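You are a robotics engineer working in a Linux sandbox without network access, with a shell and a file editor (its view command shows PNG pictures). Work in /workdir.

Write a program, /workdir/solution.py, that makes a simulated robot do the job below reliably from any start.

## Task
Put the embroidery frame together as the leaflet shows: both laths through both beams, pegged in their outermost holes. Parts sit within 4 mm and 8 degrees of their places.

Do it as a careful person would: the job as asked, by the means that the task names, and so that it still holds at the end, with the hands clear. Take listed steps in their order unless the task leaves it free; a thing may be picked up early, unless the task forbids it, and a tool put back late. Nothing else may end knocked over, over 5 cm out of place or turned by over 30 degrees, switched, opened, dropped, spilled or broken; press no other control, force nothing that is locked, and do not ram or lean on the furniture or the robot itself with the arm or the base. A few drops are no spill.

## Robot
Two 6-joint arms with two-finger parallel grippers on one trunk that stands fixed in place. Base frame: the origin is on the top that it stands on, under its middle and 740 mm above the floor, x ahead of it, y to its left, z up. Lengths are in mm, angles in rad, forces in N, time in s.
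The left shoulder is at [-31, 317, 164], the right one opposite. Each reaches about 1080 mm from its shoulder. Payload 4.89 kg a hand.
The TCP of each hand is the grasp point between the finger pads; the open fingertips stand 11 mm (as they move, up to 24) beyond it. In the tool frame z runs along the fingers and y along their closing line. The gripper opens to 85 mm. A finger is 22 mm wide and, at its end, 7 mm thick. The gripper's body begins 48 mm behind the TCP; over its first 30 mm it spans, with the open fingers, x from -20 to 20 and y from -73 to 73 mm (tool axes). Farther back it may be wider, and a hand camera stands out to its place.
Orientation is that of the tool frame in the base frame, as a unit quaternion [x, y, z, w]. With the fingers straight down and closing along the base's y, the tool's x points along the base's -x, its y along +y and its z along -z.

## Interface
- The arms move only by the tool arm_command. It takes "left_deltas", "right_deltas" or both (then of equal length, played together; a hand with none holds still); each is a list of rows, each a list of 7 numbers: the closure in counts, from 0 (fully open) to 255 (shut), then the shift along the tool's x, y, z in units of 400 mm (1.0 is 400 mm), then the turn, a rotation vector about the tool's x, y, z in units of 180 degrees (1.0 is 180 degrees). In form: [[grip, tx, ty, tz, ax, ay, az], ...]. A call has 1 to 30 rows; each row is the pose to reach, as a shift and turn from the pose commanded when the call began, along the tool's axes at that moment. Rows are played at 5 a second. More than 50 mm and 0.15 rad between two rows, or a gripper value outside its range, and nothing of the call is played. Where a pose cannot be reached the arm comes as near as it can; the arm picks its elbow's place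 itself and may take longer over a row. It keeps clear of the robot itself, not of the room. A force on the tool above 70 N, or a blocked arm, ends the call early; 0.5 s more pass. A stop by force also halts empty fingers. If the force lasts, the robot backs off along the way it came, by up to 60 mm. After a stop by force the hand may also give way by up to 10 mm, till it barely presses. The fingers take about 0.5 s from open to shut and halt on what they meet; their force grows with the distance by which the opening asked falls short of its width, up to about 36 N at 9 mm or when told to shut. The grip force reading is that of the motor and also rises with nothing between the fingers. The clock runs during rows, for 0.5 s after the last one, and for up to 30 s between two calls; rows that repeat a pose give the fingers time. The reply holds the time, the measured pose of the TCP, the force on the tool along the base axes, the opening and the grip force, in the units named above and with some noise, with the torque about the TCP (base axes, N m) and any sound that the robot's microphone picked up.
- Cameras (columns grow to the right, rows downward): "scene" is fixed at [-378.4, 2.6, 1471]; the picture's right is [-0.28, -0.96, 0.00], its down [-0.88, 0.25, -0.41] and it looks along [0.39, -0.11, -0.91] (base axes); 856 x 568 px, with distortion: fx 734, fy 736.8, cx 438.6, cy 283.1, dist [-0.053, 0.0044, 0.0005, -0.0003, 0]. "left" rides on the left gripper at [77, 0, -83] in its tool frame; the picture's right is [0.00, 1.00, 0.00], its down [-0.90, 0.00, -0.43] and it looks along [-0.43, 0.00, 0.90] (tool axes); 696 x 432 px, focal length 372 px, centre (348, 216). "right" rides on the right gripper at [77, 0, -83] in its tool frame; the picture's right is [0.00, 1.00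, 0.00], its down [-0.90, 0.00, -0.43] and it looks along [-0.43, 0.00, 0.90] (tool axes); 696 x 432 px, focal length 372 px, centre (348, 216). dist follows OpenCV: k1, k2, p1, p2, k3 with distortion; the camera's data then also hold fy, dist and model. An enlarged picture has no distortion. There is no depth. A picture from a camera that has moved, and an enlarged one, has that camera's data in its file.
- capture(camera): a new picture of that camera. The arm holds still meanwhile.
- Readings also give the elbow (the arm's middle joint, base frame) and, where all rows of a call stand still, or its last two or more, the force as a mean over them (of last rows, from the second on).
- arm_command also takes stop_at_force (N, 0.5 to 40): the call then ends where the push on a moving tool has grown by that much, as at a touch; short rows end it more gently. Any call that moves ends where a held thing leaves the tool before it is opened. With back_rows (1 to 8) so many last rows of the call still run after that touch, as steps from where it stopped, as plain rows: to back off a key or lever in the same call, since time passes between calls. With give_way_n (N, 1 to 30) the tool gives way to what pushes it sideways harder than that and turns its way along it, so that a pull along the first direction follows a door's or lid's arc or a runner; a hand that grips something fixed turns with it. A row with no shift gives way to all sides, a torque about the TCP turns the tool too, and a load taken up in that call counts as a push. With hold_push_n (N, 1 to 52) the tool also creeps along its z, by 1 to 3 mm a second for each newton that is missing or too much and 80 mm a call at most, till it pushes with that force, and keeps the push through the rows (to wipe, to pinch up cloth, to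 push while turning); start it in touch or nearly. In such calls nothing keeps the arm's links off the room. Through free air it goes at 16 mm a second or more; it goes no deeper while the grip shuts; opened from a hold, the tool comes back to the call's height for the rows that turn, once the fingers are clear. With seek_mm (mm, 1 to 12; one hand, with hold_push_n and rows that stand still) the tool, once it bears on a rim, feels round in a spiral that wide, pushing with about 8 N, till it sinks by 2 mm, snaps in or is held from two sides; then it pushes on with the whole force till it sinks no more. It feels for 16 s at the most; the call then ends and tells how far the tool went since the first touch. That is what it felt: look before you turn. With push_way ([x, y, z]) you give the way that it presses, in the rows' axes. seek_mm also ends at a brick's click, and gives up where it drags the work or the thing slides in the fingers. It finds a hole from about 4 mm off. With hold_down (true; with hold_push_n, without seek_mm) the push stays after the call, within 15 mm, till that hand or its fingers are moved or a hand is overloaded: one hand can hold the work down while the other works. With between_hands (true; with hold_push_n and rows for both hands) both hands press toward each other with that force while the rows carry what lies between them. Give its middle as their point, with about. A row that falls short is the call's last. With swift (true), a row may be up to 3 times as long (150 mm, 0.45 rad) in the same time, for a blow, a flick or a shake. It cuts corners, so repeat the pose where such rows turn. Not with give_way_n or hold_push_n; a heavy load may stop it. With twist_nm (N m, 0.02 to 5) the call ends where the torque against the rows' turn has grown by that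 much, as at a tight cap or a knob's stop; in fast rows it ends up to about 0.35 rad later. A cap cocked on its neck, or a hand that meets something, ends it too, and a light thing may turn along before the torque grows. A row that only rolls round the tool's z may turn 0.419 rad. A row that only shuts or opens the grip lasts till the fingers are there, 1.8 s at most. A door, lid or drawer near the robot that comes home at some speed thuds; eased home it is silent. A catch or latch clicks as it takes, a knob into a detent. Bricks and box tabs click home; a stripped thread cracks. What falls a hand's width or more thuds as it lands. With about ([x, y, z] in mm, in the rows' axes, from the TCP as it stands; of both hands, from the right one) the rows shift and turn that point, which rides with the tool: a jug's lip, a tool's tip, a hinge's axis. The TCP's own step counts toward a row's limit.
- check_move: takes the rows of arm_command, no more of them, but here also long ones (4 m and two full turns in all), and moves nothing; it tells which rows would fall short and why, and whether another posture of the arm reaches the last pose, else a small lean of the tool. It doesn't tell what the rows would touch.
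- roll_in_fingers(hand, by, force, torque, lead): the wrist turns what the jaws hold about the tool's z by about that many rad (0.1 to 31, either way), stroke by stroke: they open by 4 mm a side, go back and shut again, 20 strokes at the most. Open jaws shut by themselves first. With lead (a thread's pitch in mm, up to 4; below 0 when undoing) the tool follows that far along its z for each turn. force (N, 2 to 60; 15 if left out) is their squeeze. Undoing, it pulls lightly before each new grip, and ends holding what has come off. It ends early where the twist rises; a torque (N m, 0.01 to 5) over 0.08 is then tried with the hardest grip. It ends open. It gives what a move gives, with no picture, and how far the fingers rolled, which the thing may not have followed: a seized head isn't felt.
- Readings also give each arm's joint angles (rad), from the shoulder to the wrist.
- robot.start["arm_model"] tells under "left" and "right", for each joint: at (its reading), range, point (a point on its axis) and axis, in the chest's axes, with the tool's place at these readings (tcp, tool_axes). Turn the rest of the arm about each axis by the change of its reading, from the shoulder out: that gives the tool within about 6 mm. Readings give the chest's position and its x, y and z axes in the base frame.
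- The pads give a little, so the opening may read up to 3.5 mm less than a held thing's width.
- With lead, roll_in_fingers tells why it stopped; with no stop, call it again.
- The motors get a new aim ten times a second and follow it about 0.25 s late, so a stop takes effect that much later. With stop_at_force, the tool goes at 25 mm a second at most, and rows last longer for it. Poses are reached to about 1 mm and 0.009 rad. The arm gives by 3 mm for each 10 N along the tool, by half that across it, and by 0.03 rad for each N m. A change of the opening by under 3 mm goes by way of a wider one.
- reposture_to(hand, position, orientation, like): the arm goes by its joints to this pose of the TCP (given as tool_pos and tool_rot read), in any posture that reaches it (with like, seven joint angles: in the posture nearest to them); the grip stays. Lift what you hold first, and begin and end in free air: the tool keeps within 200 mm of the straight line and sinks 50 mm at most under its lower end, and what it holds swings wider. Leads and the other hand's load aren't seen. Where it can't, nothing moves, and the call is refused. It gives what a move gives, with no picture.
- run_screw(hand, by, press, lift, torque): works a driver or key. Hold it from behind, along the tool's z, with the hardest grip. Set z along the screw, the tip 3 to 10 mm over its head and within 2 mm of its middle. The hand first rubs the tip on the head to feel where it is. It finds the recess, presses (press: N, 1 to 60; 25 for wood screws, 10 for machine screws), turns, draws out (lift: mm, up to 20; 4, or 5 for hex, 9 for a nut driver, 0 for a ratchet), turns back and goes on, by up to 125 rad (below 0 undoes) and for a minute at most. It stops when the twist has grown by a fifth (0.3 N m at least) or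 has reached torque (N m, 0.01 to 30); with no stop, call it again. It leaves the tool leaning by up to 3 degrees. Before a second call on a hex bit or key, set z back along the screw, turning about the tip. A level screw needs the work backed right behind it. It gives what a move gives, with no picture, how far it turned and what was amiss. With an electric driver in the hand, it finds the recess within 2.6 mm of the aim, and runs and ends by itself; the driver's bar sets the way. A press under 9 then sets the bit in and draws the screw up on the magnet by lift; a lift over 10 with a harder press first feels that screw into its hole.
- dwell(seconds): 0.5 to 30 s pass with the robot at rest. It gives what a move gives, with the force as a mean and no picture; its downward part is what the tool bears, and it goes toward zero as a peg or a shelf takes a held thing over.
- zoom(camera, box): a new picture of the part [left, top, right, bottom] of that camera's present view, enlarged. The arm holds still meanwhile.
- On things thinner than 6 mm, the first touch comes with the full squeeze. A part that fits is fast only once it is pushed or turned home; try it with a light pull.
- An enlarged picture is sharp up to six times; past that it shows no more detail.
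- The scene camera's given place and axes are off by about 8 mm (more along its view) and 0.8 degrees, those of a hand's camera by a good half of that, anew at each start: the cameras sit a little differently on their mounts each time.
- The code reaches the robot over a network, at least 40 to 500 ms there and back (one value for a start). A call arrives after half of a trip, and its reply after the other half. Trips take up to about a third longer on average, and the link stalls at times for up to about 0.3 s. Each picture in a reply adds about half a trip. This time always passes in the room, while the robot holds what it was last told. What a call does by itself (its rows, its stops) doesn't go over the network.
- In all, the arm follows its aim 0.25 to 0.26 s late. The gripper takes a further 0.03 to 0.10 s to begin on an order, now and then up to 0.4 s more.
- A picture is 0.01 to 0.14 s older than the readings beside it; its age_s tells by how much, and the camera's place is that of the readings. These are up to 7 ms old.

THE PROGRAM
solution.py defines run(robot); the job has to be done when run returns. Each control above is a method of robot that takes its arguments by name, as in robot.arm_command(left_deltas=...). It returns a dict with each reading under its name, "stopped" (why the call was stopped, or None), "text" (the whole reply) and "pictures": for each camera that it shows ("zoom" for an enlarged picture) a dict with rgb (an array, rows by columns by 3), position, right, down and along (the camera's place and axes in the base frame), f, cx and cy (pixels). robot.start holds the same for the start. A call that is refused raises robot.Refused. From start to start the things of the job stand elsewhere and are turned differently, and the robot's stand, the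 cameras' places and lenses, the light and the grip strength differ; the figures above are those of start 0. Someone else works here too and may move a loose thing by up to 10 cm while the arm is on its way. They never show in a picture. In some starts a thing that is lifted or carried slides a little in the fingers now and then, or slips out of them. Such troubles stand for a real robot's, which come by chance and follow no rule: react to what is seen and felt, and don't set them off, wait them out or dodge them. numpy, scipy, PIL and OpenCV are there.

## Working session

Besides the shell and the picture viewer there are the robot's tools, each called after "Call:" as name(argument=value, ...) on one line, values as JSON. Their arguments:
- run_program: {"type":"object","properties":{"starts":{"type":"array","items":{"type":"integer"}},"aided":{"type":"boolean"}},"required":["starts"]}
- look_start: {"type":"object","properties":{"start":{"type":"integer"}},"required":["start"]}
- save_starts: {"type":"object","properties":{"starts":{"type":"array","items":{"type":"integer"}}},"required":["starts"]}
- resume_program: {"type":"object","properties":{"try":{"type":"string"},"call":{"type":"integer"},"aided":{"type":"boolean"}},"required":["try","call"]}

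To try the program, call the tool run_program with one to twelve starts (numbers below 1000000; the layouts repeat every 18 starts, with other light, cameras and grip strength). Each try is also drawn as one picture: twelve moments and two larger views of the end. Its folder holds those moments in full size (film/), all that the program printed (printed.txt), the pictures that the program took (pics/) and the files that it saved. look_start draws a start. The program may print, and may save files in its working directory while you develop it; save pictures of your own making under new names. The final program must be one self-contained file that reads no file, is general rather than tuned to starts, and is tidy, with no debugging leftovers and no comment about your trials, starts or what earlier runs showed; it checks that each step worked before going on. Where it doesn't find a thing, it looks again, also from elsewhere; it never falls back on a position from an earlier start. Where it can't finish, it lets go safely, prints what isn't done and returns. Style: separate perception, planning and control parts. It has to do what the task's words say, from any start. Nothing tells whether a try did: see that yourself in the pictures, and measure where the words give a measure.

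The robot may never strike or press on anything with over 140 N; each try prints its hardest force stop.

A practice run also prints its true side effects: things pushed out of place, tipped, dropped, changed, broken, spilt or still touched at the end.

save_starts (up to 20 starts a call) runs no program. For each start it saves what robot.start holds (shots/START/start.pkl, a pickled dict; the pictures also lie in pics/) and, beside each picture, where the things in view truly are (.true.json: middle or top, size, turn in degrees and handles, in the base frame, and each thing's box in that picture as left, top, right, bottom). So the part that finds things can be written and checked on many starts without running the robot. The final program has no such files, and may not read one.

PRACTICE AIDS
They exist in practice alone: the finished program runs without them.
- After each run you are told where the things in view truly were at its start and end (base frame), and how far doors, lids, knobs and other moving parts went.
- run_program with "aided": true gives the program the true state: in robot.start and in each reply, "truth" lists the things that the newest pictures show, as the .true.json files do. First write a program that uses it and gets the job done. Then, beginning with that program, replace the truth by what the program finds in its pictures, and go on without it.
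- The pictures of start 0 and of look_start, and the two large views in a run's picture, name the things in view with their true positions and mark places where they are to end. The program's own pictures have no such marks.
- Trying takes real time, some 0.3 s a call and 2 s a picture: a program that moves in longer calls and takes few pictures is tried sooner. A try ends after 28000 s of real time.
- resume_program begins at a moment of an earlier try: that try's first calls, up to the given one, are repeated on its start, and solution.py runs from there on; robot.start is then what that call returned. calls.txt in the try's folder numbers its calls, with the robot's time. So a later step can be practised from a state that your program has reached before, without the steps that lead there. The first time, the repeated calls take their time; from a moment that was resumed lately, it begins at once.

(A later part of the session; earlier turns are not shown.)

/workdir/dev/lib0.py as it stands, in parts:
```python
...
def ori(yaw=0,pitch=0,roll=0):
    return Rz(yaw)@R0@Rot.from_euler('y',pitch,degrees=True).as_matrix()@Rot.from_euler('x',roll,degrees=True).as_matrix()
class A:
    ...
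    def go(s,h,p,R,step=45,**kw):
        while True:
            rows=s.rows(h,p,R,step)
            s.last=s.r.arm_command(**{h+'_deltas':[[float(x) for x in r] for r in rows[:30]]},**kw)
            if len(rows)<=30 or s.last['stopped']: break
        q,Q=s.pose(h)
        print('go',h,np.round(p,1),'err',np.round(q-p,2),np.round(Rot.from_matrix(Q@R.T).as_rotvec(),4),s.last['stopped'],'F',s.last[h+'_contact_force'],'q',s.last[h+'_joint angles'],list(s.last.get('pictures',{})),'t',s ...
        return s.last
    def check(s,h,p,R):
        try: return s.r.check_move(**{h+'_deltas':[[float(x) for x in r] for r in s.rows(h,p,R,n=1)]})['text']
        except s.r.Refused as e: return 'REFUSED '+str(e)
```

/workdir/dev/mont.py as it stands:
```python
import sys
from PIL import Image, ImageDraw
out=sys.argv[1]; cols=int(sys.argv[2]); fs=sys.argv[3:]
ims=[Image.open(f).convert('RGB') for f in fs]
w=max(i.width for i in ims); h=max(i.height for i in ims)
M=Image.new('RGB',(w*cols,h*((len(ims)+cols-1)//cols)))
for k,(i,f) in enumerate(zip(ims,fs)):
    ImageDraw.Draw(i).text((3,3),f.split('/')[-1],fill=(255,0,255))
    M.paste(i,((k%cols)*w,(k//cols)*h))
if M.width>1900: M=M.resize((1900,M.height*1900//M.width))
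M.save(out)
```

View /tmp/a.png

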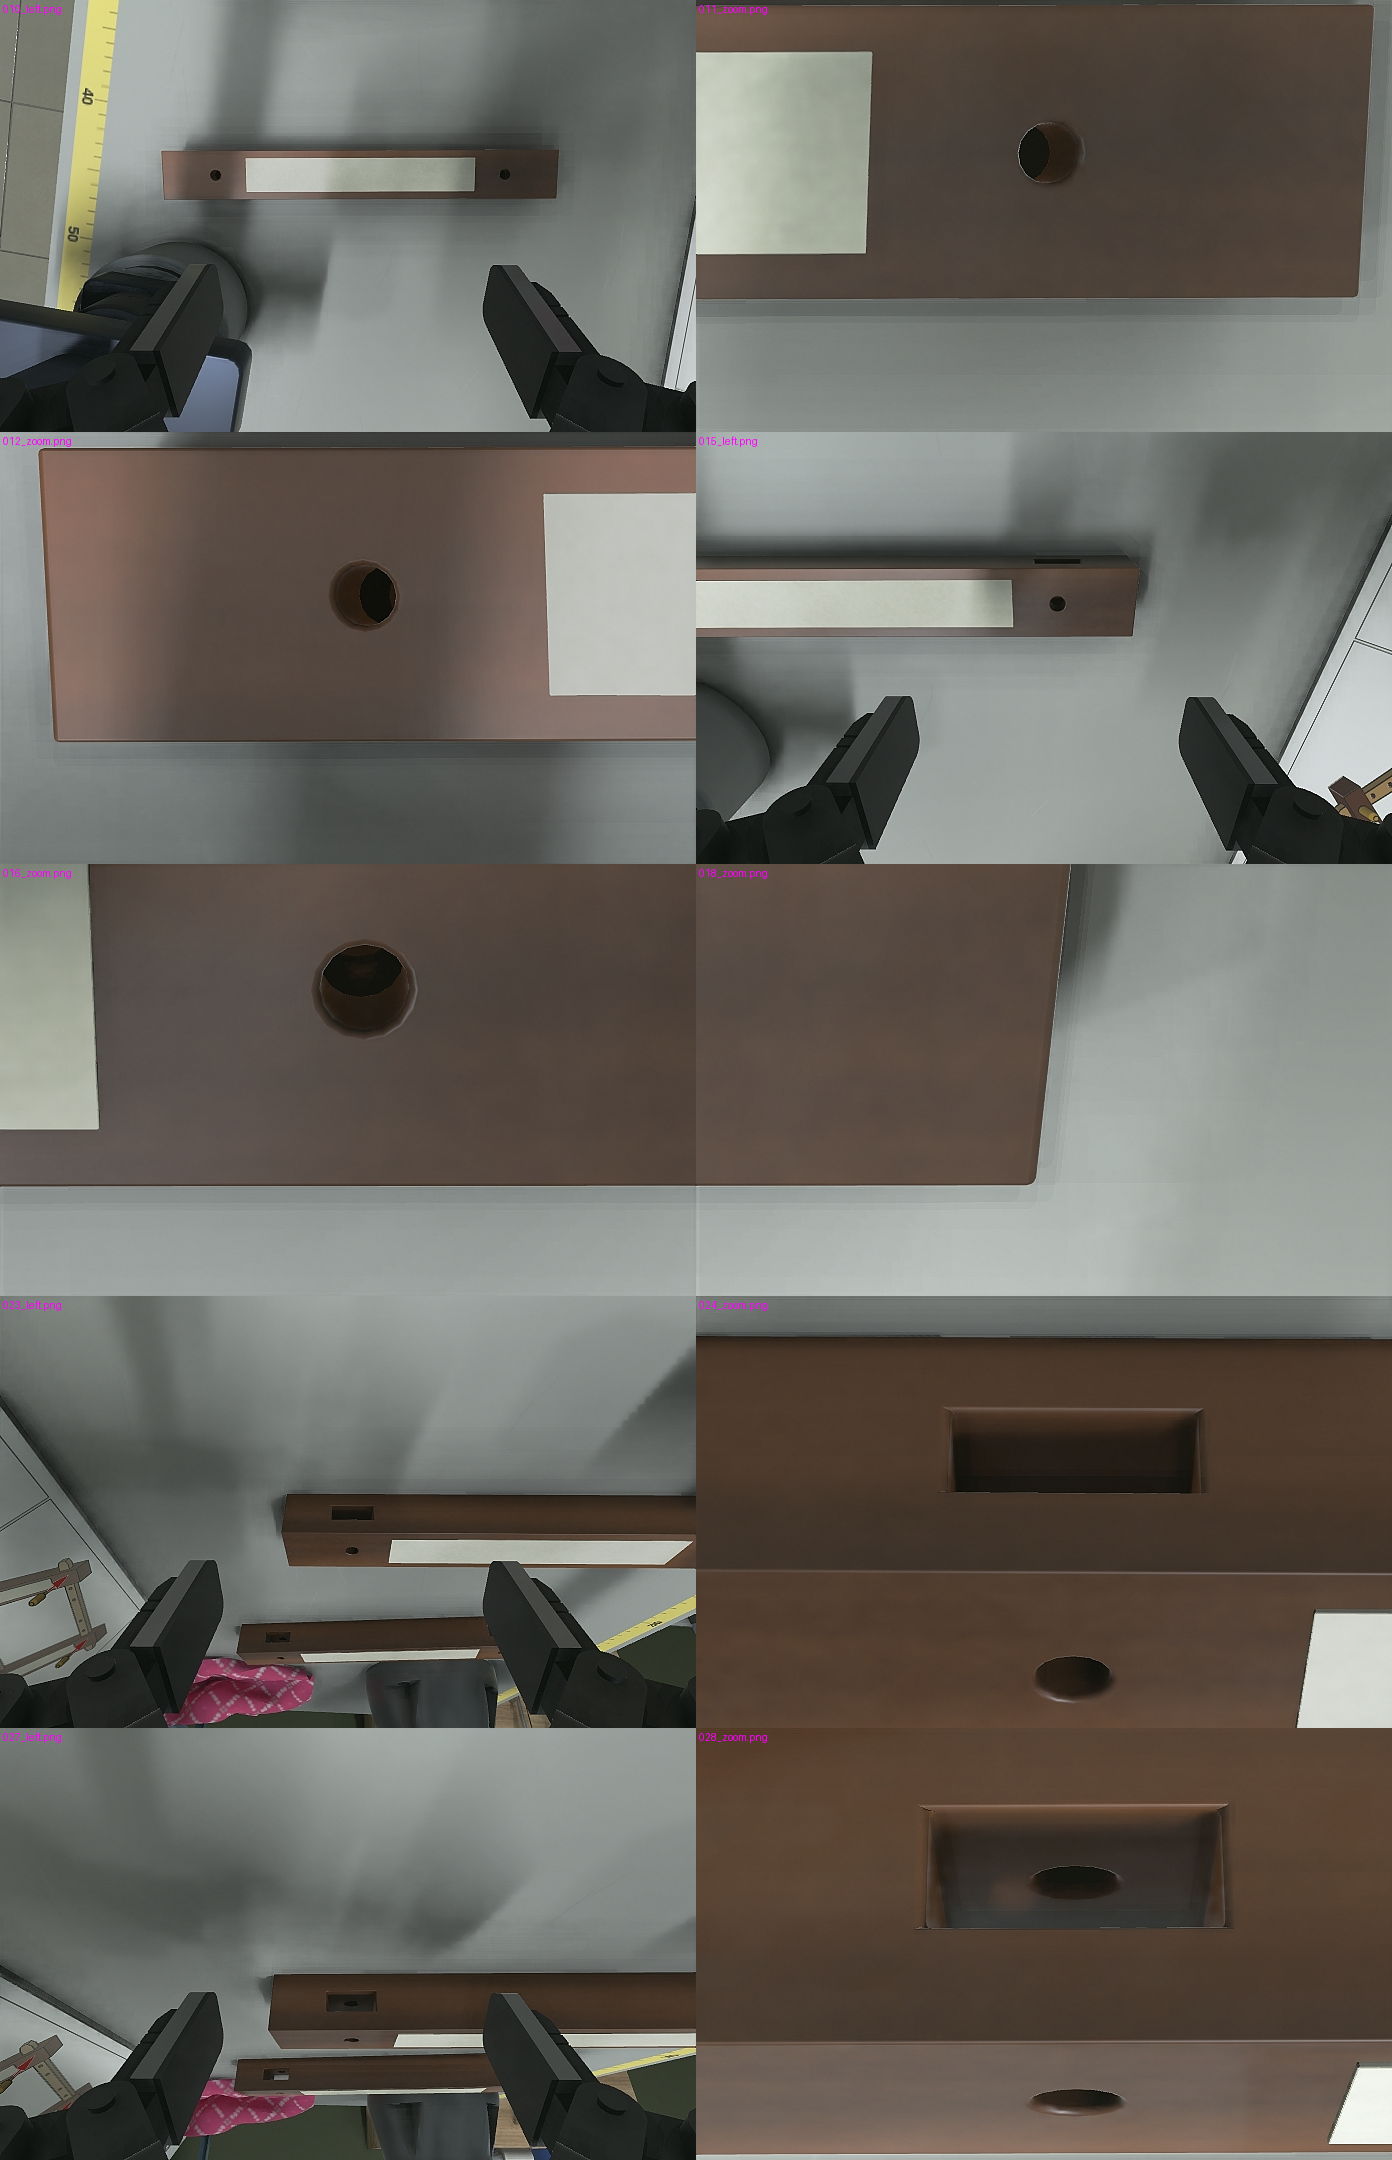

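View /tmp/b.png

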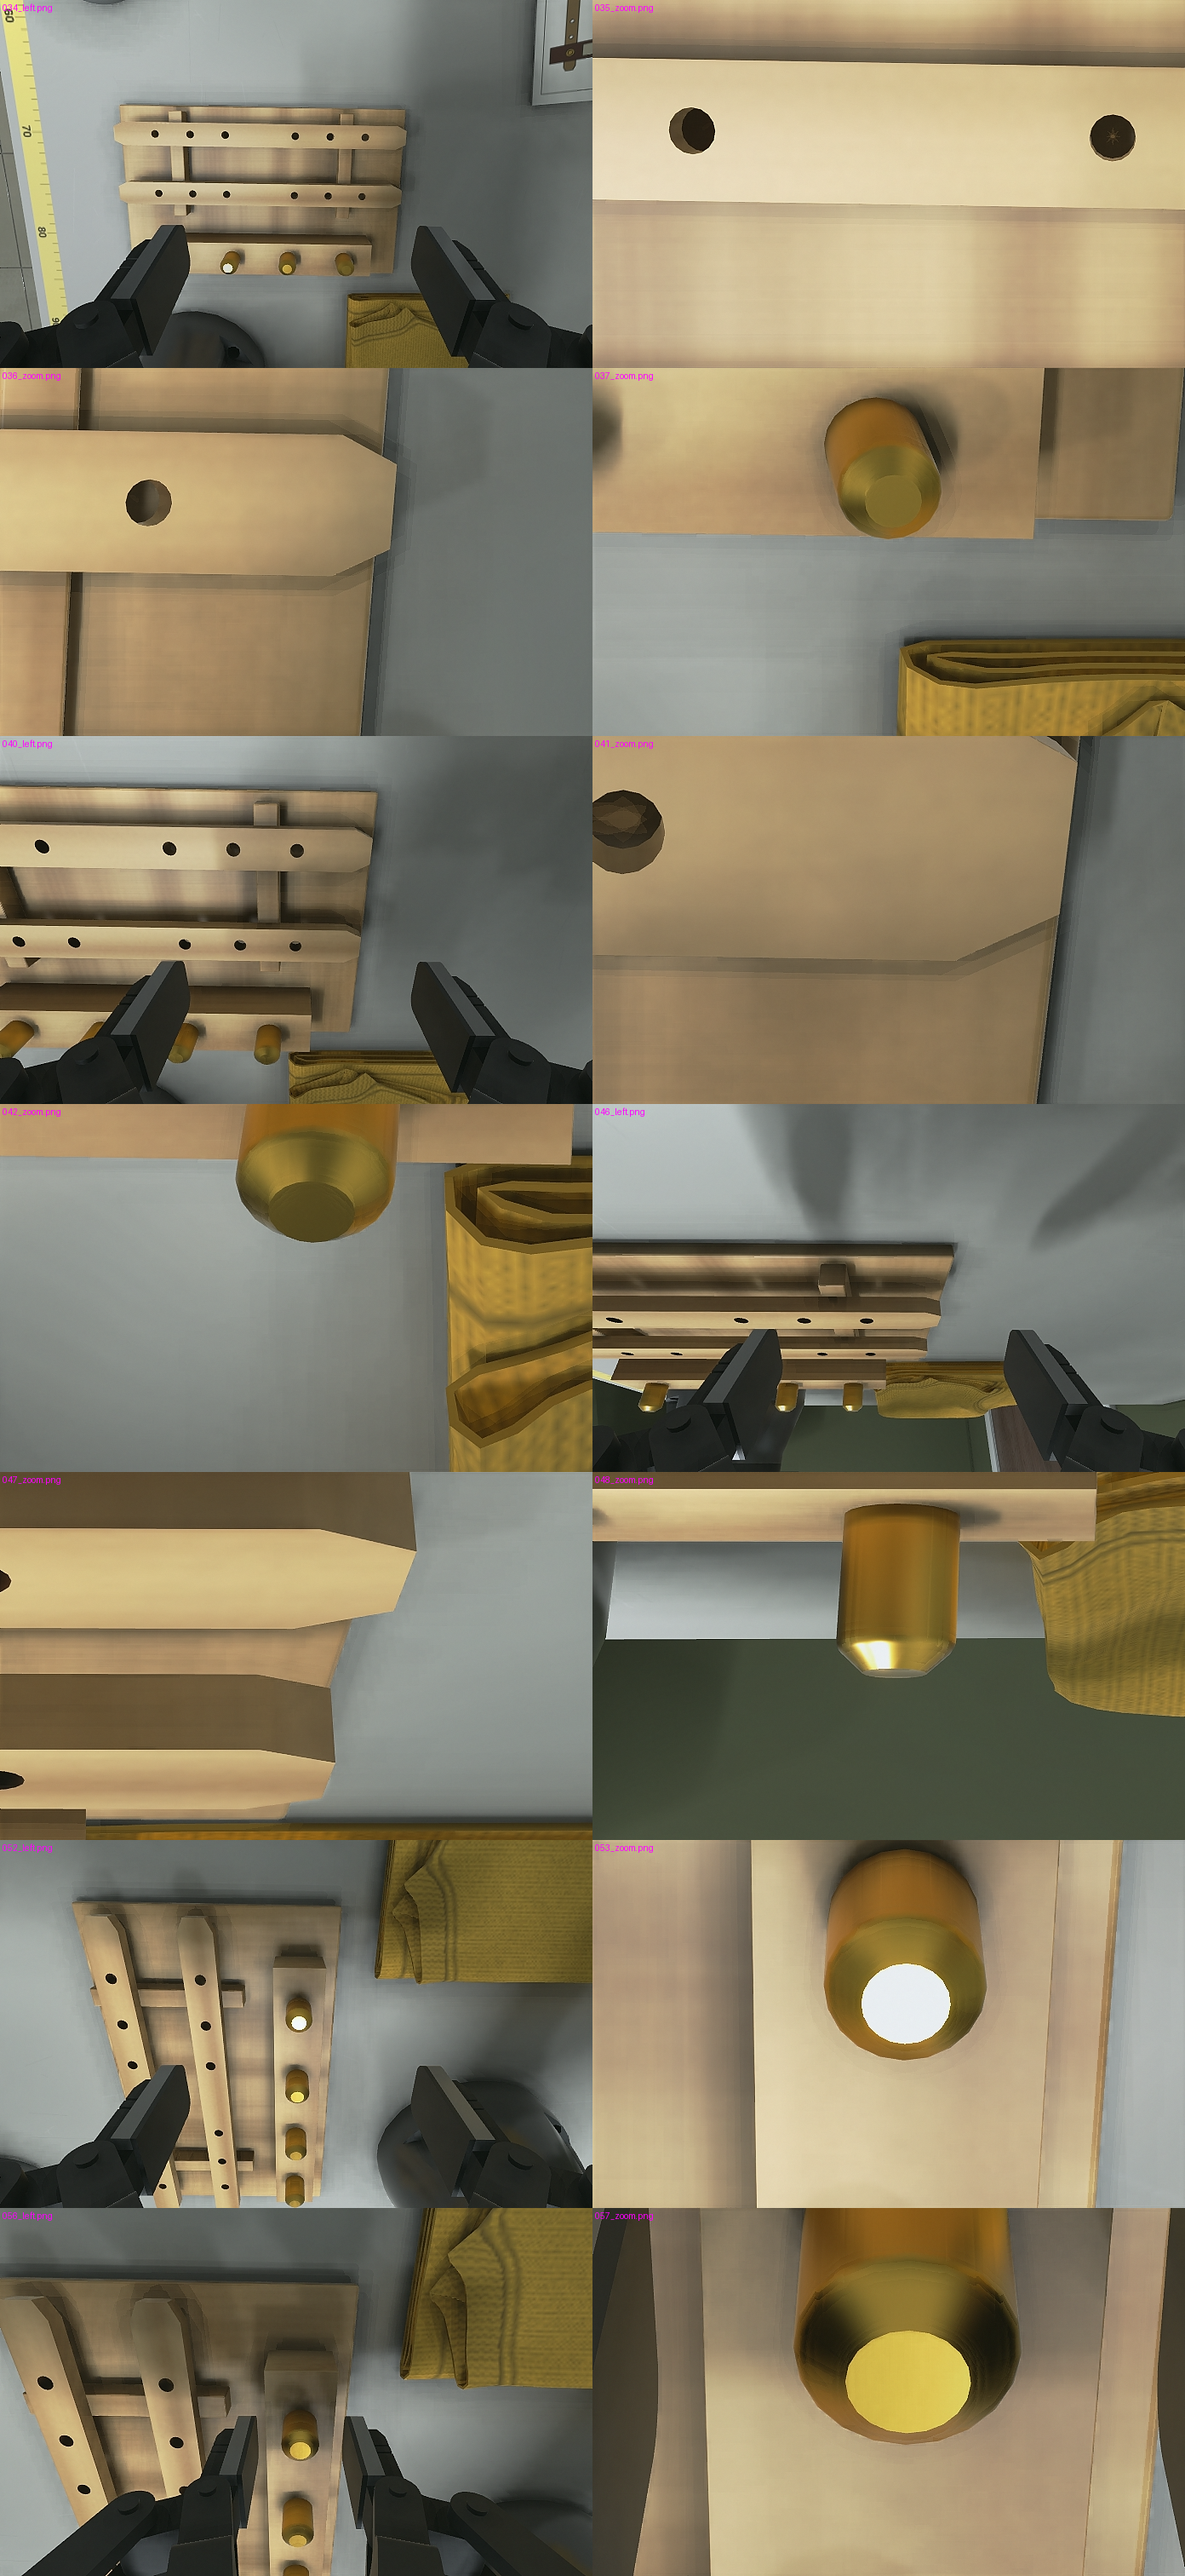

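```bash
cd /workdir; cat > dev/meas.py <<'E'
import json,numpy as np,cv2
R='runs/005_start2/pics/'
def cam(n): return {k:np.array(v) for k,v in json.load(open(R+n+'.json')).items()}
def ray(c,u,v): return c['along']+c['right']*(u-c['cx'])/c['f']+c['down']*(v-c['cy'])/c['f']
def hit(c,u,v,p0,n):
    d=ray(c,u,v); return c['position']+d*((p0-c['position'])@n)/(d@n)
Z=np.array([0,0,1.])
a=np.radians(10); U=np.array([np.cos(a),np.sin(a),0]); N=np.array([-U[1],U[0],0]); C=np.array([114,121,0.])
def b(p): return np.round([(p-C)@U,(p-C)@N,p[2]],2)
c=cam('011_zoom')
for nm,u,v in [('lab',176,52),('lab',170,253),('end',677,5),('end',662,296),('hl',322,153),('hr',384,153),('hr2',389,153),('ht',354,122),('hb',354,184)]: print(nm,b(hit(c,u,v,Z*26,Z)))
c=cam('012_zoom')
for nm,u,v in [('lab',544,62),('lab',550,263),('end',39,17),('end',55,309),('hl',330,163),('hr',399,163),('ht',364,128),('hb',364,198)]: print(nm,b(hit(c,u,v,Z*26,Z)))
for n,pts in (('028_zoom',[('o',223,77),('o',533,77),('o',221,201),('o',537,201),('i',234,83),('i',524,83),('top',380,313)]),('024_zoom',[('o',247,111),('o',508,112),('o',245,196),('o',510,197),('top',380,276),('bot',380,41)])):
  c=cam(n); print(n)
  for nm,u,v in pts: print(nm,b(hit(c,u,v,C-16*N,N)))
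s=1392/1186
c=cam('036_zoom')
for nm,u,v in [('t',343,435),('t',397,464),('t',390,550),('t',332,576),('hl',126,503),('hr',172,503),('ht',149,479.5),('hb',149,526.5)]: print(nm,np.round(hit(c,u*s,v*s-432,Z*28,Z),2))
c=cam('035_zoom')
for nm,u,v in [('h',692.5,130.5),('h',1113.5,137.5),('e',900,62),('e',900,205)]: print(nm,np.round(hit(c,u*s-696,v*s,Z*28,Z),2))
c=cam('034_left')
for u,v in [(155,134),(190,134),(225,135),(295,136),(330.5,137),(365.5,137.5)]: print(np.round(hit(c,u*s,v*s,Z*28,Z),1))
c=cam('053_zoom')
for u,v in [(862,2003),(951,2003),(906,1963),(906,2044)]: print('pegtop',np.round(hit(c,u*s-696,v*s-432*5,Z*53,Z),2))
for u,v in [(825,1986),(987,1986)]: print('peg',np.round(hit(c,u*s-696,v*s-432*5,Z*50,Z),2))
c=cam('048_zoom')
for u,v in [(845,1513),(960,1513),(838,1655),(957,1655),(865,1673),(928,1673)]: print('pegside',np.round(hit(c,u*s-696,v*s-432*4,np.array([0,-273.,0]),np.array([0,1.,0])),2))
E
python3 dev/meas.py; python3 - <<'E'
import pickle,numpy as np
from scipy.spatial.transform import Rotation as Rot
S=pickle.load(open('/workdir/runs/005_start2/shots_a.pkl','rb'))
for h,p,pos,q in S:
    R=Rot.from_quat(q).as_matrix()
    Rc=np.array([p['right'],p['down'],p['along']]).T
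    print(np.round(R.T@(p['position']-pos),1),np.round(Rot.from_matrix(R.T@Rc).as_rotvec(),4),p['f'],p['cx'],p['cy'],p['position'],p['along'])
E
python3 -c "
from PIL import Image
a=Image.open('/workdir/runs/005_start2/pics/028_zoom.png').crop((200,55,560,225)).resize((1440,680),Image.LANCZOS).point(lambda v:min(255,v*2)); a.save('/tmp/a.png')"
```

```text
lab [75.51 17.83 26.  ]
lab [75.62 -3.92 26.  ]
end [129.59  22.96  26.  ]
end [129.76  -8.55  26.  ]
hl [91.81  6.97 26.  ]
hr [98.56  6.99 26.  ]
hr2 [99.11  6.99 26.  ]
ht [95.15 10.33 26.  ]
hb [95.44  3.62 26.  ]
lab [-73.86  17.13  26.  ]
lab [-73.76  -4.61  26.  ]
end [-128.28   21.85   26.  ]
end [-128.04   -9.72   26.  ]
hl [-97.4    6.22  26.  ]
hr [-89.9    6.23  26.  ]
ht [-93.58  10.    26.  ]
hb [-93.83   2.43  26.  ]
028_zoom
o [104.2  -16.     2.14]
o [ 81.39 -16.     2.29]
o [104.11 -16.    11.67]
o [ 81.51 -16.    11.81]
i [103.38 -16.     2.62]
i [ 82.07 -16.     2.76]
top [ 92.82 -16.    19.88]
024_zoom
o [104.31 -16.     0.99]
o [ 81.32 -16.     0.94]
o [104.15 -16.    10.56]
o [ 81.54 -16.    10.51]
top [ 92.67 -16.    18.97]
bot [ 92.56 -16.    -7.46]
t [ 255.16 -146.89   28.  ]
t [ 263.01 -150.92   28.  ]
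t [ 262.77 -163.     28.  ]
t [ 254.73 -166.69   28.  ]
hl [ 224.95 -156.38   28.  ]
hr [ 231.47 -156.38   28.  ]
ht [ 228.08 -153.09   28.  ]
hb [ 228.34 -159.68   28.  ]
h [ 108.91 -154.33   28.  ]
h [ 168.54 -155.31   28.  ]
e [ 138.5  -144.79   28.  ]
e [ 138.08 -164.83   28.  ]
[  49.2 -153.4   28. ]
[  78.9 -153.4   28. ]
[ 108.6 -154.3   28. ]
[ 168.1 -155.1   28. ]
[ 198.3 -155.9   28. ]
[ 228.1 -156.4   28. ]
pegtop [ 217.11 -270.34   53.  ]
pegtop [ 217.1  -278.15   53.  ]
pegtop [ 220.95 -274.18   53.  ]
pegtop [ 213.08 -274.22   53.  ]
peg [ 217.37 -267.02   50.  ]
peg [ 217.34 -281.46   50.  ]
pegside [ 204.08 -273.     26.76]
pegside [ 219.08 -273.     26.84]
pegside [ 204.34 -273.     44.29]
pegside [ 219.31 -273.     44.37]
pegside [ 207.87 -273.     46.44]
pegside [ 215.76 -273.     46.48]
[ 77.2  -0.4 -83.6] [-0.3479 -0.3506  1.5428] 372.3 348.0 216.0 [105.7 123.4 270.6] [ 0.019  -0.0968 -0.9951]
[ 77.2  -0.4 -83.6] [-0.3479 -0.3506  1.5428] 2233.8 -588.0 402.0 [105.7 123.4 270.6] [ 0.0191 -0.0967 -0.9951]
[ 77.2  -0.4 -83.6] [-0.3479 -0.3506  1.5428] 2233.8 1158.0 408.0 [105.7 123.4 270.6] [ 0.019  -0.0968 -0.9951]
[ 77.   -0.4 -83.4] [-0.3476 -0.3513  1.542 ] 372.3 348.0 216.0 [192.6 195.  180.5] [ 0.0735 -0.4221 -0.9035]
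[ 77.   -0.5 -83.4] [-0.3475 -0.3513  1.5419] 2233.8 282.0 390.0 [192.5 195.  180.5] [ 0.0734 -0.4221 -0.9035]
[ 77.   -0.4 -83.4] [-0.3476 -0.3513  1.542 ] 2233.8 -192.0 390.0 [192.6 195.  180.5] [ 0.0734 -0.4221 -0.9035]
[ 76.4   0.4 -83.4] [-0.3497 -0.3454  1.5437] 372.3 348.0 216.0 [236.4 -24.9 129.5] [-0.1351  0.7563 -0.6402]
[ 76.4   0.4 -83.4] [-0.3497 -0.3454  1.5437] 2233.8 354.0 150.0 [236.4 -24.9 129.5] [-0.1351  0.7563 -0.6402]
[ 76.3   0.5 -83.2] [-0.3477 -0.3487  1.5431] 372.3 348.0 216.0 [235.9 -29.3  65.7] [-0.1507  0.8555 -0.4954]
[ 76.2   0.5 -83.1] [-0.3477 -0.3487  1.5431] 2233.8 360.0 -204.0 [235.9 -29.2  65.7] [-0.1507  0.8555 -0.4954]
[ 77.3  -0.2 -83.6] [-0.3483 -0.3523  1.5422] 372.3 348.0 216.0 [ 169.7 -146.6  300.6] [-0.0011 -0.1805 -0.9836]
[ 77.3  -0.2 -83.6] [-0.3483 -0.3523  1.5422] 2233.8 618.0 498.0 [ 169.7 -146.6  300.6] [-0.0011 -0.1805 -0.9836]
[ 77.3  -0.2 -83.6] [-0.3483 -0.3523  1.5422] 2233.8 -312.0 486.0 [ 169.7 -146.6  300.6] [-0.0011 -0.1805 -0.9836]
[ 77.3  -0.2 -83.6] [-0.3483 -0.3523  1.5421] 2233.8 0.0 -450.0 [ 169.7 -146.6  300.6] [-0.0011 -0.1805 -0.9836]
[ 77.3  -0.6 -83.5] [-0.3504 -0.3504  1.542 ] 372.3 348.0 216.0 [ 229.3 -122.4  173.5] [-0.0057 -0.4321 -0.9018]
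[ 77.3  -0.6 -83.5] [-0.3503 -0.3504  1.542 ] 2233.8 30.0 600.0 [ 229.3 -122.4  173.5] [-0.0057 -0.4321 -0.9018]
[ 77.3  -0.6 -83.5] [-0.3503 -0.3504  1.542 ] 2233.8 576.0 -858.0 [ 229.3 -122.4  173.5] [-0.0057 -0.432  -0.9018]
[ 76.7  -0.3 -83.6] [-0.3492 -0.3508  1.5421] 372.3 348.0 216.0 [239.  -20.1  84.4] [ 0.0022 -0.8687 -0.4952]
[ 76.7  -0.3 -83.6] [-0.3492 -0.3508  1.5421] 2233.8 120.0 -105.0 [239.  -20.1  84.4] [ 0.0022 -0.8687 -0.4952]
[ 76.6  -0.3 -83.6] [-0.3492 -0.3508  1.5421] 2233.8 612.0 -630.0 [239.  -20.2  84.4] [ 0.0022 -0.8687 -0.4952]
[ 76.5  -0.1 -83.6] [-0.3492 -0.3497  1.5437] 372.3 348.0 216.0 [ 288.9 -271.8  203.8] [-0.4327 -0.0057 -0.9015]
[ 76.5  -0.1 -83.6] [-0.3492 -0.3497  1.5437] 2233.8 348.0 198.0 [ 288.9 -271.8  203.8] [-0.4327 -0.0057 -0.9015]
[ 76.6  -0.5 -83.5] [-0.3508 -0.3484  1.5418] 372.3 348.0 216.0 [ 287.9 -272.6  149. ] [-4.330e-01  2.000e-04 -9.014e-01]
[ 76.6  -0.5 -83.5] [-0.3508 -0.3484  1.5418] 2233.8 342.0 -210.0 [ 287.9 -272.6  149. ] [-4.330e-01  2.000e-04 -9.014e-01]
```

View /tmp/a.png

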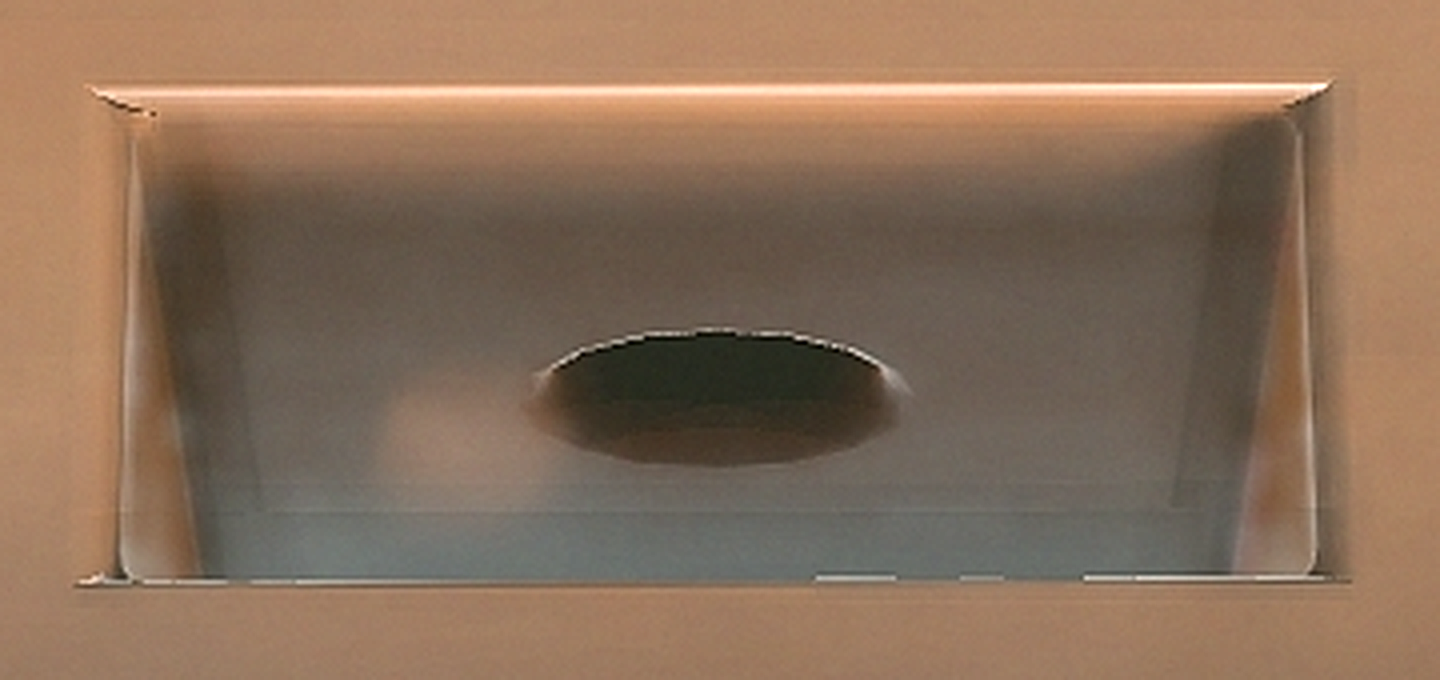

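```bash
cd /workdir; cat dev/lib0.py > solution.py; cat >> solution.py <<'E'
def run(robot):
    a=A(robot)
    a.go('right',[350,-700,330],ori(0))
    a.go('right',[60,-850,330],ori(-30))
    a.go('left',[400,0,360],ori(0))
    a.go('left',[230,50,330],ori(-90))
    a.go('left',[200,0,100],ori(-90))
    def step(d,w=(0,0,0),n=1,tag='',**kw):
        rows=[[0,*[float(x*k/n/400) for x in d],*[float(x*k/n/np.pi) for x in w]] for k in range(1,n+1)]
        r=a.last=robot.arm_command(left_deltas=rows,**kw)
        print(tag,d,w,r['left_tool_pos'],r['left_tool_rot'],r['left_joint angles'],r['t'])
    for i in range(4): step((0,0,0),tag='still')
    for i in range(3):
        r=robot.dwell(seconds=2); print('dwell',r['left_tool_pos'],r['left_tool_rot'])
    for i in range(8): step((0,0,0.2),tag='dn')
    for i in range(8): step((0,0,-0.2),tag='up')
    for i in range(8): step((-2,0,0),tag='fw2')
    for i in range(8): step((10,0,0),n=2,tag='bk10')
    for i in range(8): step((-10,0,0),n=5,tag='fw10slow')
    for i in range(4): step((40,0,0),n=20,tag='bk40slow')
    for i in range(4): step((-40,0,0),n=2,tag='fw40')
    for i in range(5): step((0,0,0),(0,.002,0),tag='pitch')
    for i in range(5): step((0,0,0),(0,-.002,0),tag='pitch')
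    for i in range(6): step((10,0,0),n=2,tag='bk10f',stop_at_force=10)
    # mast pictures
    shots=[]
    for p,R in (([200,0,200],ori(-180,-10)),([180,120,150],ori(-135,-10)),([180,-100,150],ori(-220,-10)),([120,0,300],ori(-180,20))):
        a.go('left',p,R); robot.capture(camera='left')
    a.go('left',[200,50,200],ori(-90))
    def code(h,p,R):
        t=a.check(h,p,R)
        if 'every row' in t: return '.'
        if 'another posture' in t: return 'o'
        return '#'
    for g,yaw in ((170,0),(170,-90),(170,-180),(170,90)):
        a.grip['left']=g
        a.go('left',[200,50,200],ori(yaw if yaw!=90 else 0)); a.go('left',[200,50,200],ori(yaw))
        print('left yaw',yaw,'cols y=300..-180 step -20')
        for x in range(280,-121,-20):
            print('%4d'%x,''.join(code('left',[x,y,33],ori(yaw)) for y in range(300,-181,-20)))
        if yaw==-180: a.go('left',[200,50,200],ori(-90))
E
```

```text
(no output)
```

Call:
run_program(starts=[2], aided=true)

```text
start 2: the program ran to its end; ended at 541 s after 2194 calls; force stops 0; side effects: none; picture: runs/006_start2/film.png
truly, at the start (base frame, mm): frame beam middle [114.0, 121.0, 13.0], turned -80.0 degrees; frame beam middle [145.0, 292.0, 13.0], turned -74.0 degrees; frame lath middle [137.0, -162.0, 24.0], turned -91.0 degrees; frame lath middle [137.0, -214.0, 24.0], turned -91.0 degrees; brass peg middle [61.0, -271.0, 32.0], turned 89.0 degrees; brass peg middle [111.0, -271.0, 32.0], turned 89.0 degrees; brass peg middle [161.0, -272.0, 32.0], turned 89.0 degrees; brass peg middle [211.0, -273.0, 32.0], turned 89.0 degrees; frame leaflet middle [459.0, 84.0, 133.0], turned -85.0 degrees; yellow t-shirt middle [322.0, -444.0, 9.0], its own corners (two of the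 hem, then the upper outer ends) [[388.0, -323.0, 2.0], [381.0, -324.0, 16.0], [459.0, -425.0, 9.0], [468.0, -435.0, 10.0]], the middle of its top edge [226.0, -347.0, 23.0], 32% lying open
truly, at the end (base frame, mm): frame beam middle [114.0, 121.0, 13.0], turned -80.0 degrees; frame beam middle [145.0, 292.0, 13.0], turned -74.0 degrees; frame lath middle [137.0, -162.0, 24.0], turned -91.0 degrees; frame lath middle [137.0, -214.0, 24.0], turned -91.0 degrees; brass peg middle [61.0, -271.0, 32.0], turned 89.0 degrees; brass peg middle [111.0, -271.0, 32.0], turned 89.0 degrees; brass peg middle [161.0, -272.0, 32.0], turned 89.0 degrees; brass peg middle [211.0, -273.0, 32.0], turned 89.0 degrees; frame leaflet middle [459.0, 84.0, 133.0], turned -85.0 degrees; lath board middle [137.0, -217.0, 17.0], turned -91.0 degrees
.................
  80 #######.......###........
  60 #######......#####.......
  40 #######.....#######..oo..
  20 ######......#########ooo.
   0 ######......#########oooo
 -20 ######......#########oooo
 -40 ######......############o
 -60 #####......oo###########o
 -80 #####......oo###########o
-100 ####.......ooo##########o
-120 ###........oooooo######oo
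go left [200  50 200] err [-0.2  0.2 -0.1] [-0.002  0.006 -0.   ] None F [0.1, -0.6, 1.2] q [0.86, -0.227, 0.0, 2.152, 1.923, 1.566, -2.281] [] t 330.4
go left [200  50 200] err [-0.6  0.4 -0.3] [ 0.    -0.004 -0.   ] None F [-0.5, 0.8, 0.2] q [0.866, -0.229, 0.0, 2.154, 1.929, 1.573, -2.276] [] t 331.3
left yaw -180 cols y=300..-180 step -20
 280 oo.......................
 260 #o.......................
 240 #o#......................
 220 #o##.....................
 200 #o##.....................
 180 #####....................
 160 #####....................
 140 ######...................
 120 ######...................
 100 ######...................
  80 #######..................
  60 #######.......###........
  40 #######.....#######...#..
  20 ###o##.....#############.
   0 ###o##.....#############o
 -20 ######.....#############o
 -40 ######.....o############o
 -60 #####......oo###########o
 -80 #####.....ooo###########o
-100 ####......oooo##########o
-120 ###.......oooo#########oo
go left [200  50 200] err [ 0.2 -0.1  0.4] [-0.0028 -0.0057 -0.0028] None F [0.2, -1.1, -0.4] q [0.864, -0.229, 0.0, 2.154, 1.93, 1.573, -0.71] [] t 434.1
go left [200  50 200] err [ 0.1 -0.2  0.1] [0.004 0.004 0.006] None F [-1.0, -1.3, 0.0] q [0.864, -0.223, 0.0, 2.149, 1.92, 1.571, 0.869] [] t 437.2
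go left [200  50 200] err [ 0.1 -0.2  0.1] [-0.0057 -0.0028  0.0028] None F [1.6, 0.1, 0.2] q [0.86, -0.229, 0.0, 2.155, 1.93, 1.567, 2.433] [] t 440.3
left yaw 90 cols y=300..-180 step -20
 280 .........................
 260 #........................
 240 ##.......................
 220 ###......................
 200 ####.....................
 180 #####....................
 160 #####....................
 140 ######...................
 120 ######...................
 100 ######...................
  80 #######.......###........
  60 #######......#####.......
  40 #######.....#######..##..
  20 ######....##############.
   0 ######....##############o
 -20 ######...o##############o
 -40 ######...o############ooo
 -60 #####....#########oooooo#
 -80 #oooooo###########oooooo#
-100 ####ooooooo##o###ooooooo#
-120 ###oooooooooooooo######oo
```

```bash
cd /workdir; R=runs/006_start2; sed -n 5,150p $R/printed.txt | cut -c1-170 | grep -v "^go" | sed 's/, /,/g' | awk '{ if (NR<=84) {sub(/\[[^]]*\] [0-9.]*$/,""); print} else print}'; python3 dev/mont.py /tmp/a.png 2 $(ls $R/pics/*left.png | grep -v 000_)
```

```text
still (0,0,0) (0,0,0) [198.9,-0.2,100.8] [0.707,0.707,-0.001,0.0] 
still (0,0,0) (0,0,0) [198.9,-0.2,100.8] [0.707,0.707,-0.001,0.0] 
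still (0,0,0) (0,0,0) [198.9,-0.2,100.8] [0.707,0.707,-0.001,0.0] 
still (0,0,0) (0,0,0) [198.9,-0.2,100.8] [0.707,0.707,-0.001,0.0] 
dwell [198.9,-0.2,100.8] [0.707,0.707,-0.001,0.0]
dwell [198.9,-0.2,100.8] [0.707,0.707,-0.001,0.0]
dwell [198.9,-0.2,100.8] [0.707,0.707,-0.001,0.0]
dn (0,0,0.2) (0,0,0) [198.9,-0.2,100.8] [0.707,0.707,-0.001,0.0] 
dn (0,0,0.2) (0,0,0) [197.9,-0.3,100.6] [0.707,0.707,-0.001,0.0] 
dn (0,0,0.2) (0,0,0) [198.0,-0.3,100.6] [0.707,0.707,-0.001,0.0] 
dn (0,0,0.2) (0,0,0) [198.0,-0.3,100.6] [0.707,0.707,-0.001,0.0] 
dn (0,0,0.2) (0,0,0) [198.2,-0.1,99.8] [0.707,0.707,-0.001,0.0] 
dn (0,0,0.2) (0,0,0) [198.2,-0.1,99.9] [0.707,0.707,-0.001,0.0] 
dn (0,0,0.2) (0,0,0) [198.2,-0.1,99.8] [0.707,0.707,-0.001,0.0] 
dn (0,0,0.2) (0,0,0) [198.2,-0.1,99.8] [0.707,0.707,-0.001,0.0] 
up (0,0,-0.2) (0,0,0) [198.2,-0.2,99.8] [0.707,0.707,-0.001,0.0] 
up (0,0,-0.2) (0,0,0) [198.2,-0.1,99.9] [0.707,0.707,-0.001,0.0] 
up (0,0,-0.2) (0,0,0) [198.2,-0.2,99.9] [0.707,0.707,-0.001,0.0] 
up (0,0,-0.2) (0,0,0) [198.2,-0.2,99.8] [0.707,0.707,-0.001,0.0] 
up (0,0,-0.2) (0,0,0) [198.2,-0.4,100.5] [0.707,0.707,-0.001,0.0] 
up (0,0,-0.2) (0,0,0) [198.2,-0.4,100.4] [0.707,0.707,-0.001,0.0] 
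up (0,0,-0.2) (0,0,0) [198.2,-0.4,100.4] [0.707,0.707,-0.001,0.0] 
up (0,0,-0.2) (0,0,0) [198.2,-0.4,100.4] [0.707,0.707,-0.001,0.0] 
fw2 (-2,0,0) (0,0,0) [198.2,-2.3,100.4] [0.707,0.707,-0.001,0.0] 
fw2 (-2,0,0) (0,0,0) [198.4,-4.3,100.3] [0.707,0.707,-0.001,0.0] 
fw2 (-2,0,0) (0,0,0) [197.7,-6.4,100.3] [0.707,0.707,-0.001,0.0] 
fw2 (-2,0,0) (0,0,0) [198.0,-8.3,100.2] [0.707,0.707,-0.001,0.0] 
fw2 (-2,0,0) (0,0,0) [198.3,-10.1,101.0] [0.707,0.707,-0.001,0.0] 
fw2 (-2,0,0) (0,0,0) [198.0,-12.4,100.7] [0.707,0.707,-0.001,0.0] 
fw2 (-2,0,0) (0,0,0) [198.5,-14.5,100.7] [0.707,0.707,-0.001,0.0] 
fw2 (-2,0,0) (0,0,0) [199.0,-16.1,100.8] [0.707,0.707,-0.001,0.0] 
bk10 (10,0,0) (0,0,0) [198.1,-6.3,100.7] [0.707,0.707,-0.002,0.001] 
bk10 (10,0,0) (0,0,0) [198.9,4.0,101.2] [0.707,0.707,-0.002,0.001] 
bk10 (10,0,0) (0,0,0) [198.4,13.9,101.4] [0.707,0.707,-0.002,0.001] 
bk10 (10,0,0) (0,0,0) [198.5,23.9,100.6] [0.707,0.707,-0.002,0.001] 
bk10 (10,0,0) (0,0,0) [198.4,33.3,100.0] [0.707,0.707,-0.002,0.001] 
bk10 (10,0,0) (0,0,0) [198.2,44.4,100.9] [0.707,0.707,-0.002,0.001] 
bk10 (10,0,0) (0,0,0) [197.2,53.6,100.8] [0.707,0.707,-0.002,0.001] 
bk10 (10,0,0) (0,0,0) [198.3,64.0,100.6] [0.707,0.707,-0.002,0.001] 
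fw10slow (-10,0,0) (0,0,0) [198.5,53.8,100.7] [0.707,0.707,-0.001,0.0] 
fw10slow (-10,0,0) (0,0,0) [198.1,43.3,100.4] [0.707,0.707,-0.001,0.0] 
fw10slow (-10,0,0) (0,0,0) [198.6,34.1,100.5] [0.707,0.707,-0.001,0.0] 
fw10slow (-10,0,0) (0,0,0) [198.6,23.5,100.4] [0.707,0.707,-0.001,0.0] 
fw10slow (-10,0,0) (0,0,0) [197.8,13.5,100.8] [0.707,0.707,-0.001,0.0] 
fw10slow (-10,0,0) (0,0,0) [198.7,4.0,100.8] [0.707,0.707,-0.001,0.0] 
fw10slow (-10,0,0) (0,0,0) [198.0,-6.0,101.1] [0.707,0.707,-0.001,0.0] 
fw10slow (-10,0,0) (0,0,0) [198.8,-15.9,100.0] [0.707,0.707,-0.001,0.0] 
bk40slow (40,0,0) (0,0,0) [198.2,23.6,101.0] [0.707,0.707,-0.001,0.0] 
bk40slow (40,0,0) (0,0,0) [197.9,63.3,100.3] [0.707,0.707,-0.001,0.0] 
bk40slow (40,0,0) (0,0,0) [197.7,103.3,100.5] [0.707,0.707,-0.001,0.0] 
bk40slow (40,0,0) (0,0,0) [197.7,143.4,100.6] [0.707,0.707,-0.001,0.0] 
fw40 (-40,0,0) (0,0,0) [198.1,103.5,99.9] [0.707,0.707,0.001,-0.001] 
fw40 (-40,0,0) (0,0,0) [197.9,63.9,100.0] [0.707,0.707,0.001,-0.001] 
fw40 (-40,0,0) (0,0,0) [198.4,23.3,100.1] [0.707,0.707,0.001,-0.001] 
fw40 (-40,0,0) (0,0,0) [198.7,-16.2,99.9] [0.707,0.707,0.0,-0.001] 
pitch (0,0,0) (0,0.002,0) [198.1,-16.1,100.9] [0.707,0.707,-0.001,0.0] 
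pitch (0,0,0) (0,0.002,0) [198.1,-16.1,100.8] [0.707,0.707,-0.001,0.0] 
pitch (0,0,0) (0,0.002,0) [198.1,-16.1,100.8] [0.707,0.707,-0.001,0.0] 
pitch (0,0,0) (0,0.002,0) [198.0,-16.1,100.8] [0.707,0.707,0.001,-0.004] 
pitch (0,0,0) (0,0.002,0) [198.1,-16.2,100.8] [0.707,0.707,0.002,-0.003] 
pitch (0,0,0) (0,-0.002,0) [198.1,-16.2,100.8] [0.707,0.707,0.002,-0.003] 
pitch (0,0,0) (0,-0.002,0) [198.1,-16.2,100.8] [0.707,0.707,0.001,-0.004] 
pitch (0,0,0) (0,-0.002,0) [198.1,-16.2,100.8] [0.707,0.707,0.002,-0.003] 
pitch (0,0,0) (0,-0.002,0) [198.2,-16.3,100.8] [0.707,0.707,-0.001,0.0] 
pitch (0,0,0) (0,-0.002,0) [198.1,-16.1,100.8] [0.707,0.707,-0.001,0.0] 
bk10f (10,0,0) (0,0,0) [198.4,-6.3,100.8] [0.707,0.707,-0.002,0.001] 
bk10f (10,0,0) (0,0,0) [199.1,3.6,101.5] [0.707,0.707,-0.002,0.001] 
bk10f (10,0,0) (0,0,0) [198.7,13.3,100.9] [0.707,0.707,-0.002,0.001] 
bk10f (10,0,0) (0,0,0) [199.0,23.5,100.8] [0.707,0.707,-0.002,0.001] 
bk10f (10,0,0) (0,0,0) [198.2,33.4,100.2] [0.707,0.707,-0.002,0.001] 
bk10f (10,0,0) (0,0,0) [198.9,43.0,100.2] [0.707,0.707,-0.002,0.001] 
left yaw 0 cols y=300..-180 step -20
 280 .........................
 260 #........................
 240 ###......................
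 220 ####.....................
 200 ####.....................
 180 #####....................
 160 #####....................
 140 ######...................
 120 ######...................
 100 ######........###........
  80 #######.......###........
  60 #######......#####.......
  40 ######......#######......
  20 ###o##.....#############.
   0 ######.....#############o
 -20 ######.....#############o
 -40 ##o##......o############o
 -60 #####......oo###########o
 -80 ####......ooo###########o
-100 ####......oooo##########o
-120 ###.......ooooooo######oo
left yaw -90 cols y=300..-180 step -20
 280 .........................
 260 ##.......................
 240 ###......................
 220 ####.....................
 200 ####.....................
 180 #####....................
 160 #####....................
 140 ######...................
 120 ###o##...................
 100 ######...................
  80 #######.......###........
  60 #######......#####.......
  40 #######.....#######..oo..
  20 ######......#########ooo.
   0 ######......#########oooo
 -20 ######......#########oooo
 -40 ######......############o
 -60 #####......oo###########o
 -80 #####......oo###########o
-100 ####.......ooo##########o
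-120 ###........oooooo######oo
left yaw -180 cols y=300..-180 step -20
 280 oo.......................
 260 #o.......................
 240 #o#......................
 220 #o##.....................
 200 #o##.....................
 180 #####....................
 160 #####....................
 140 ######...................
 120 ######...................
 100 ######...................
  80 #######..................
  60 #######.......###........
  40 #######.....#######...#..
  20 ###o##.....#############.
   0 ###o##.....#############o
 -20 ######.....#############o
 -40 ######.....o############o
 -60 #####......oo###########o
```

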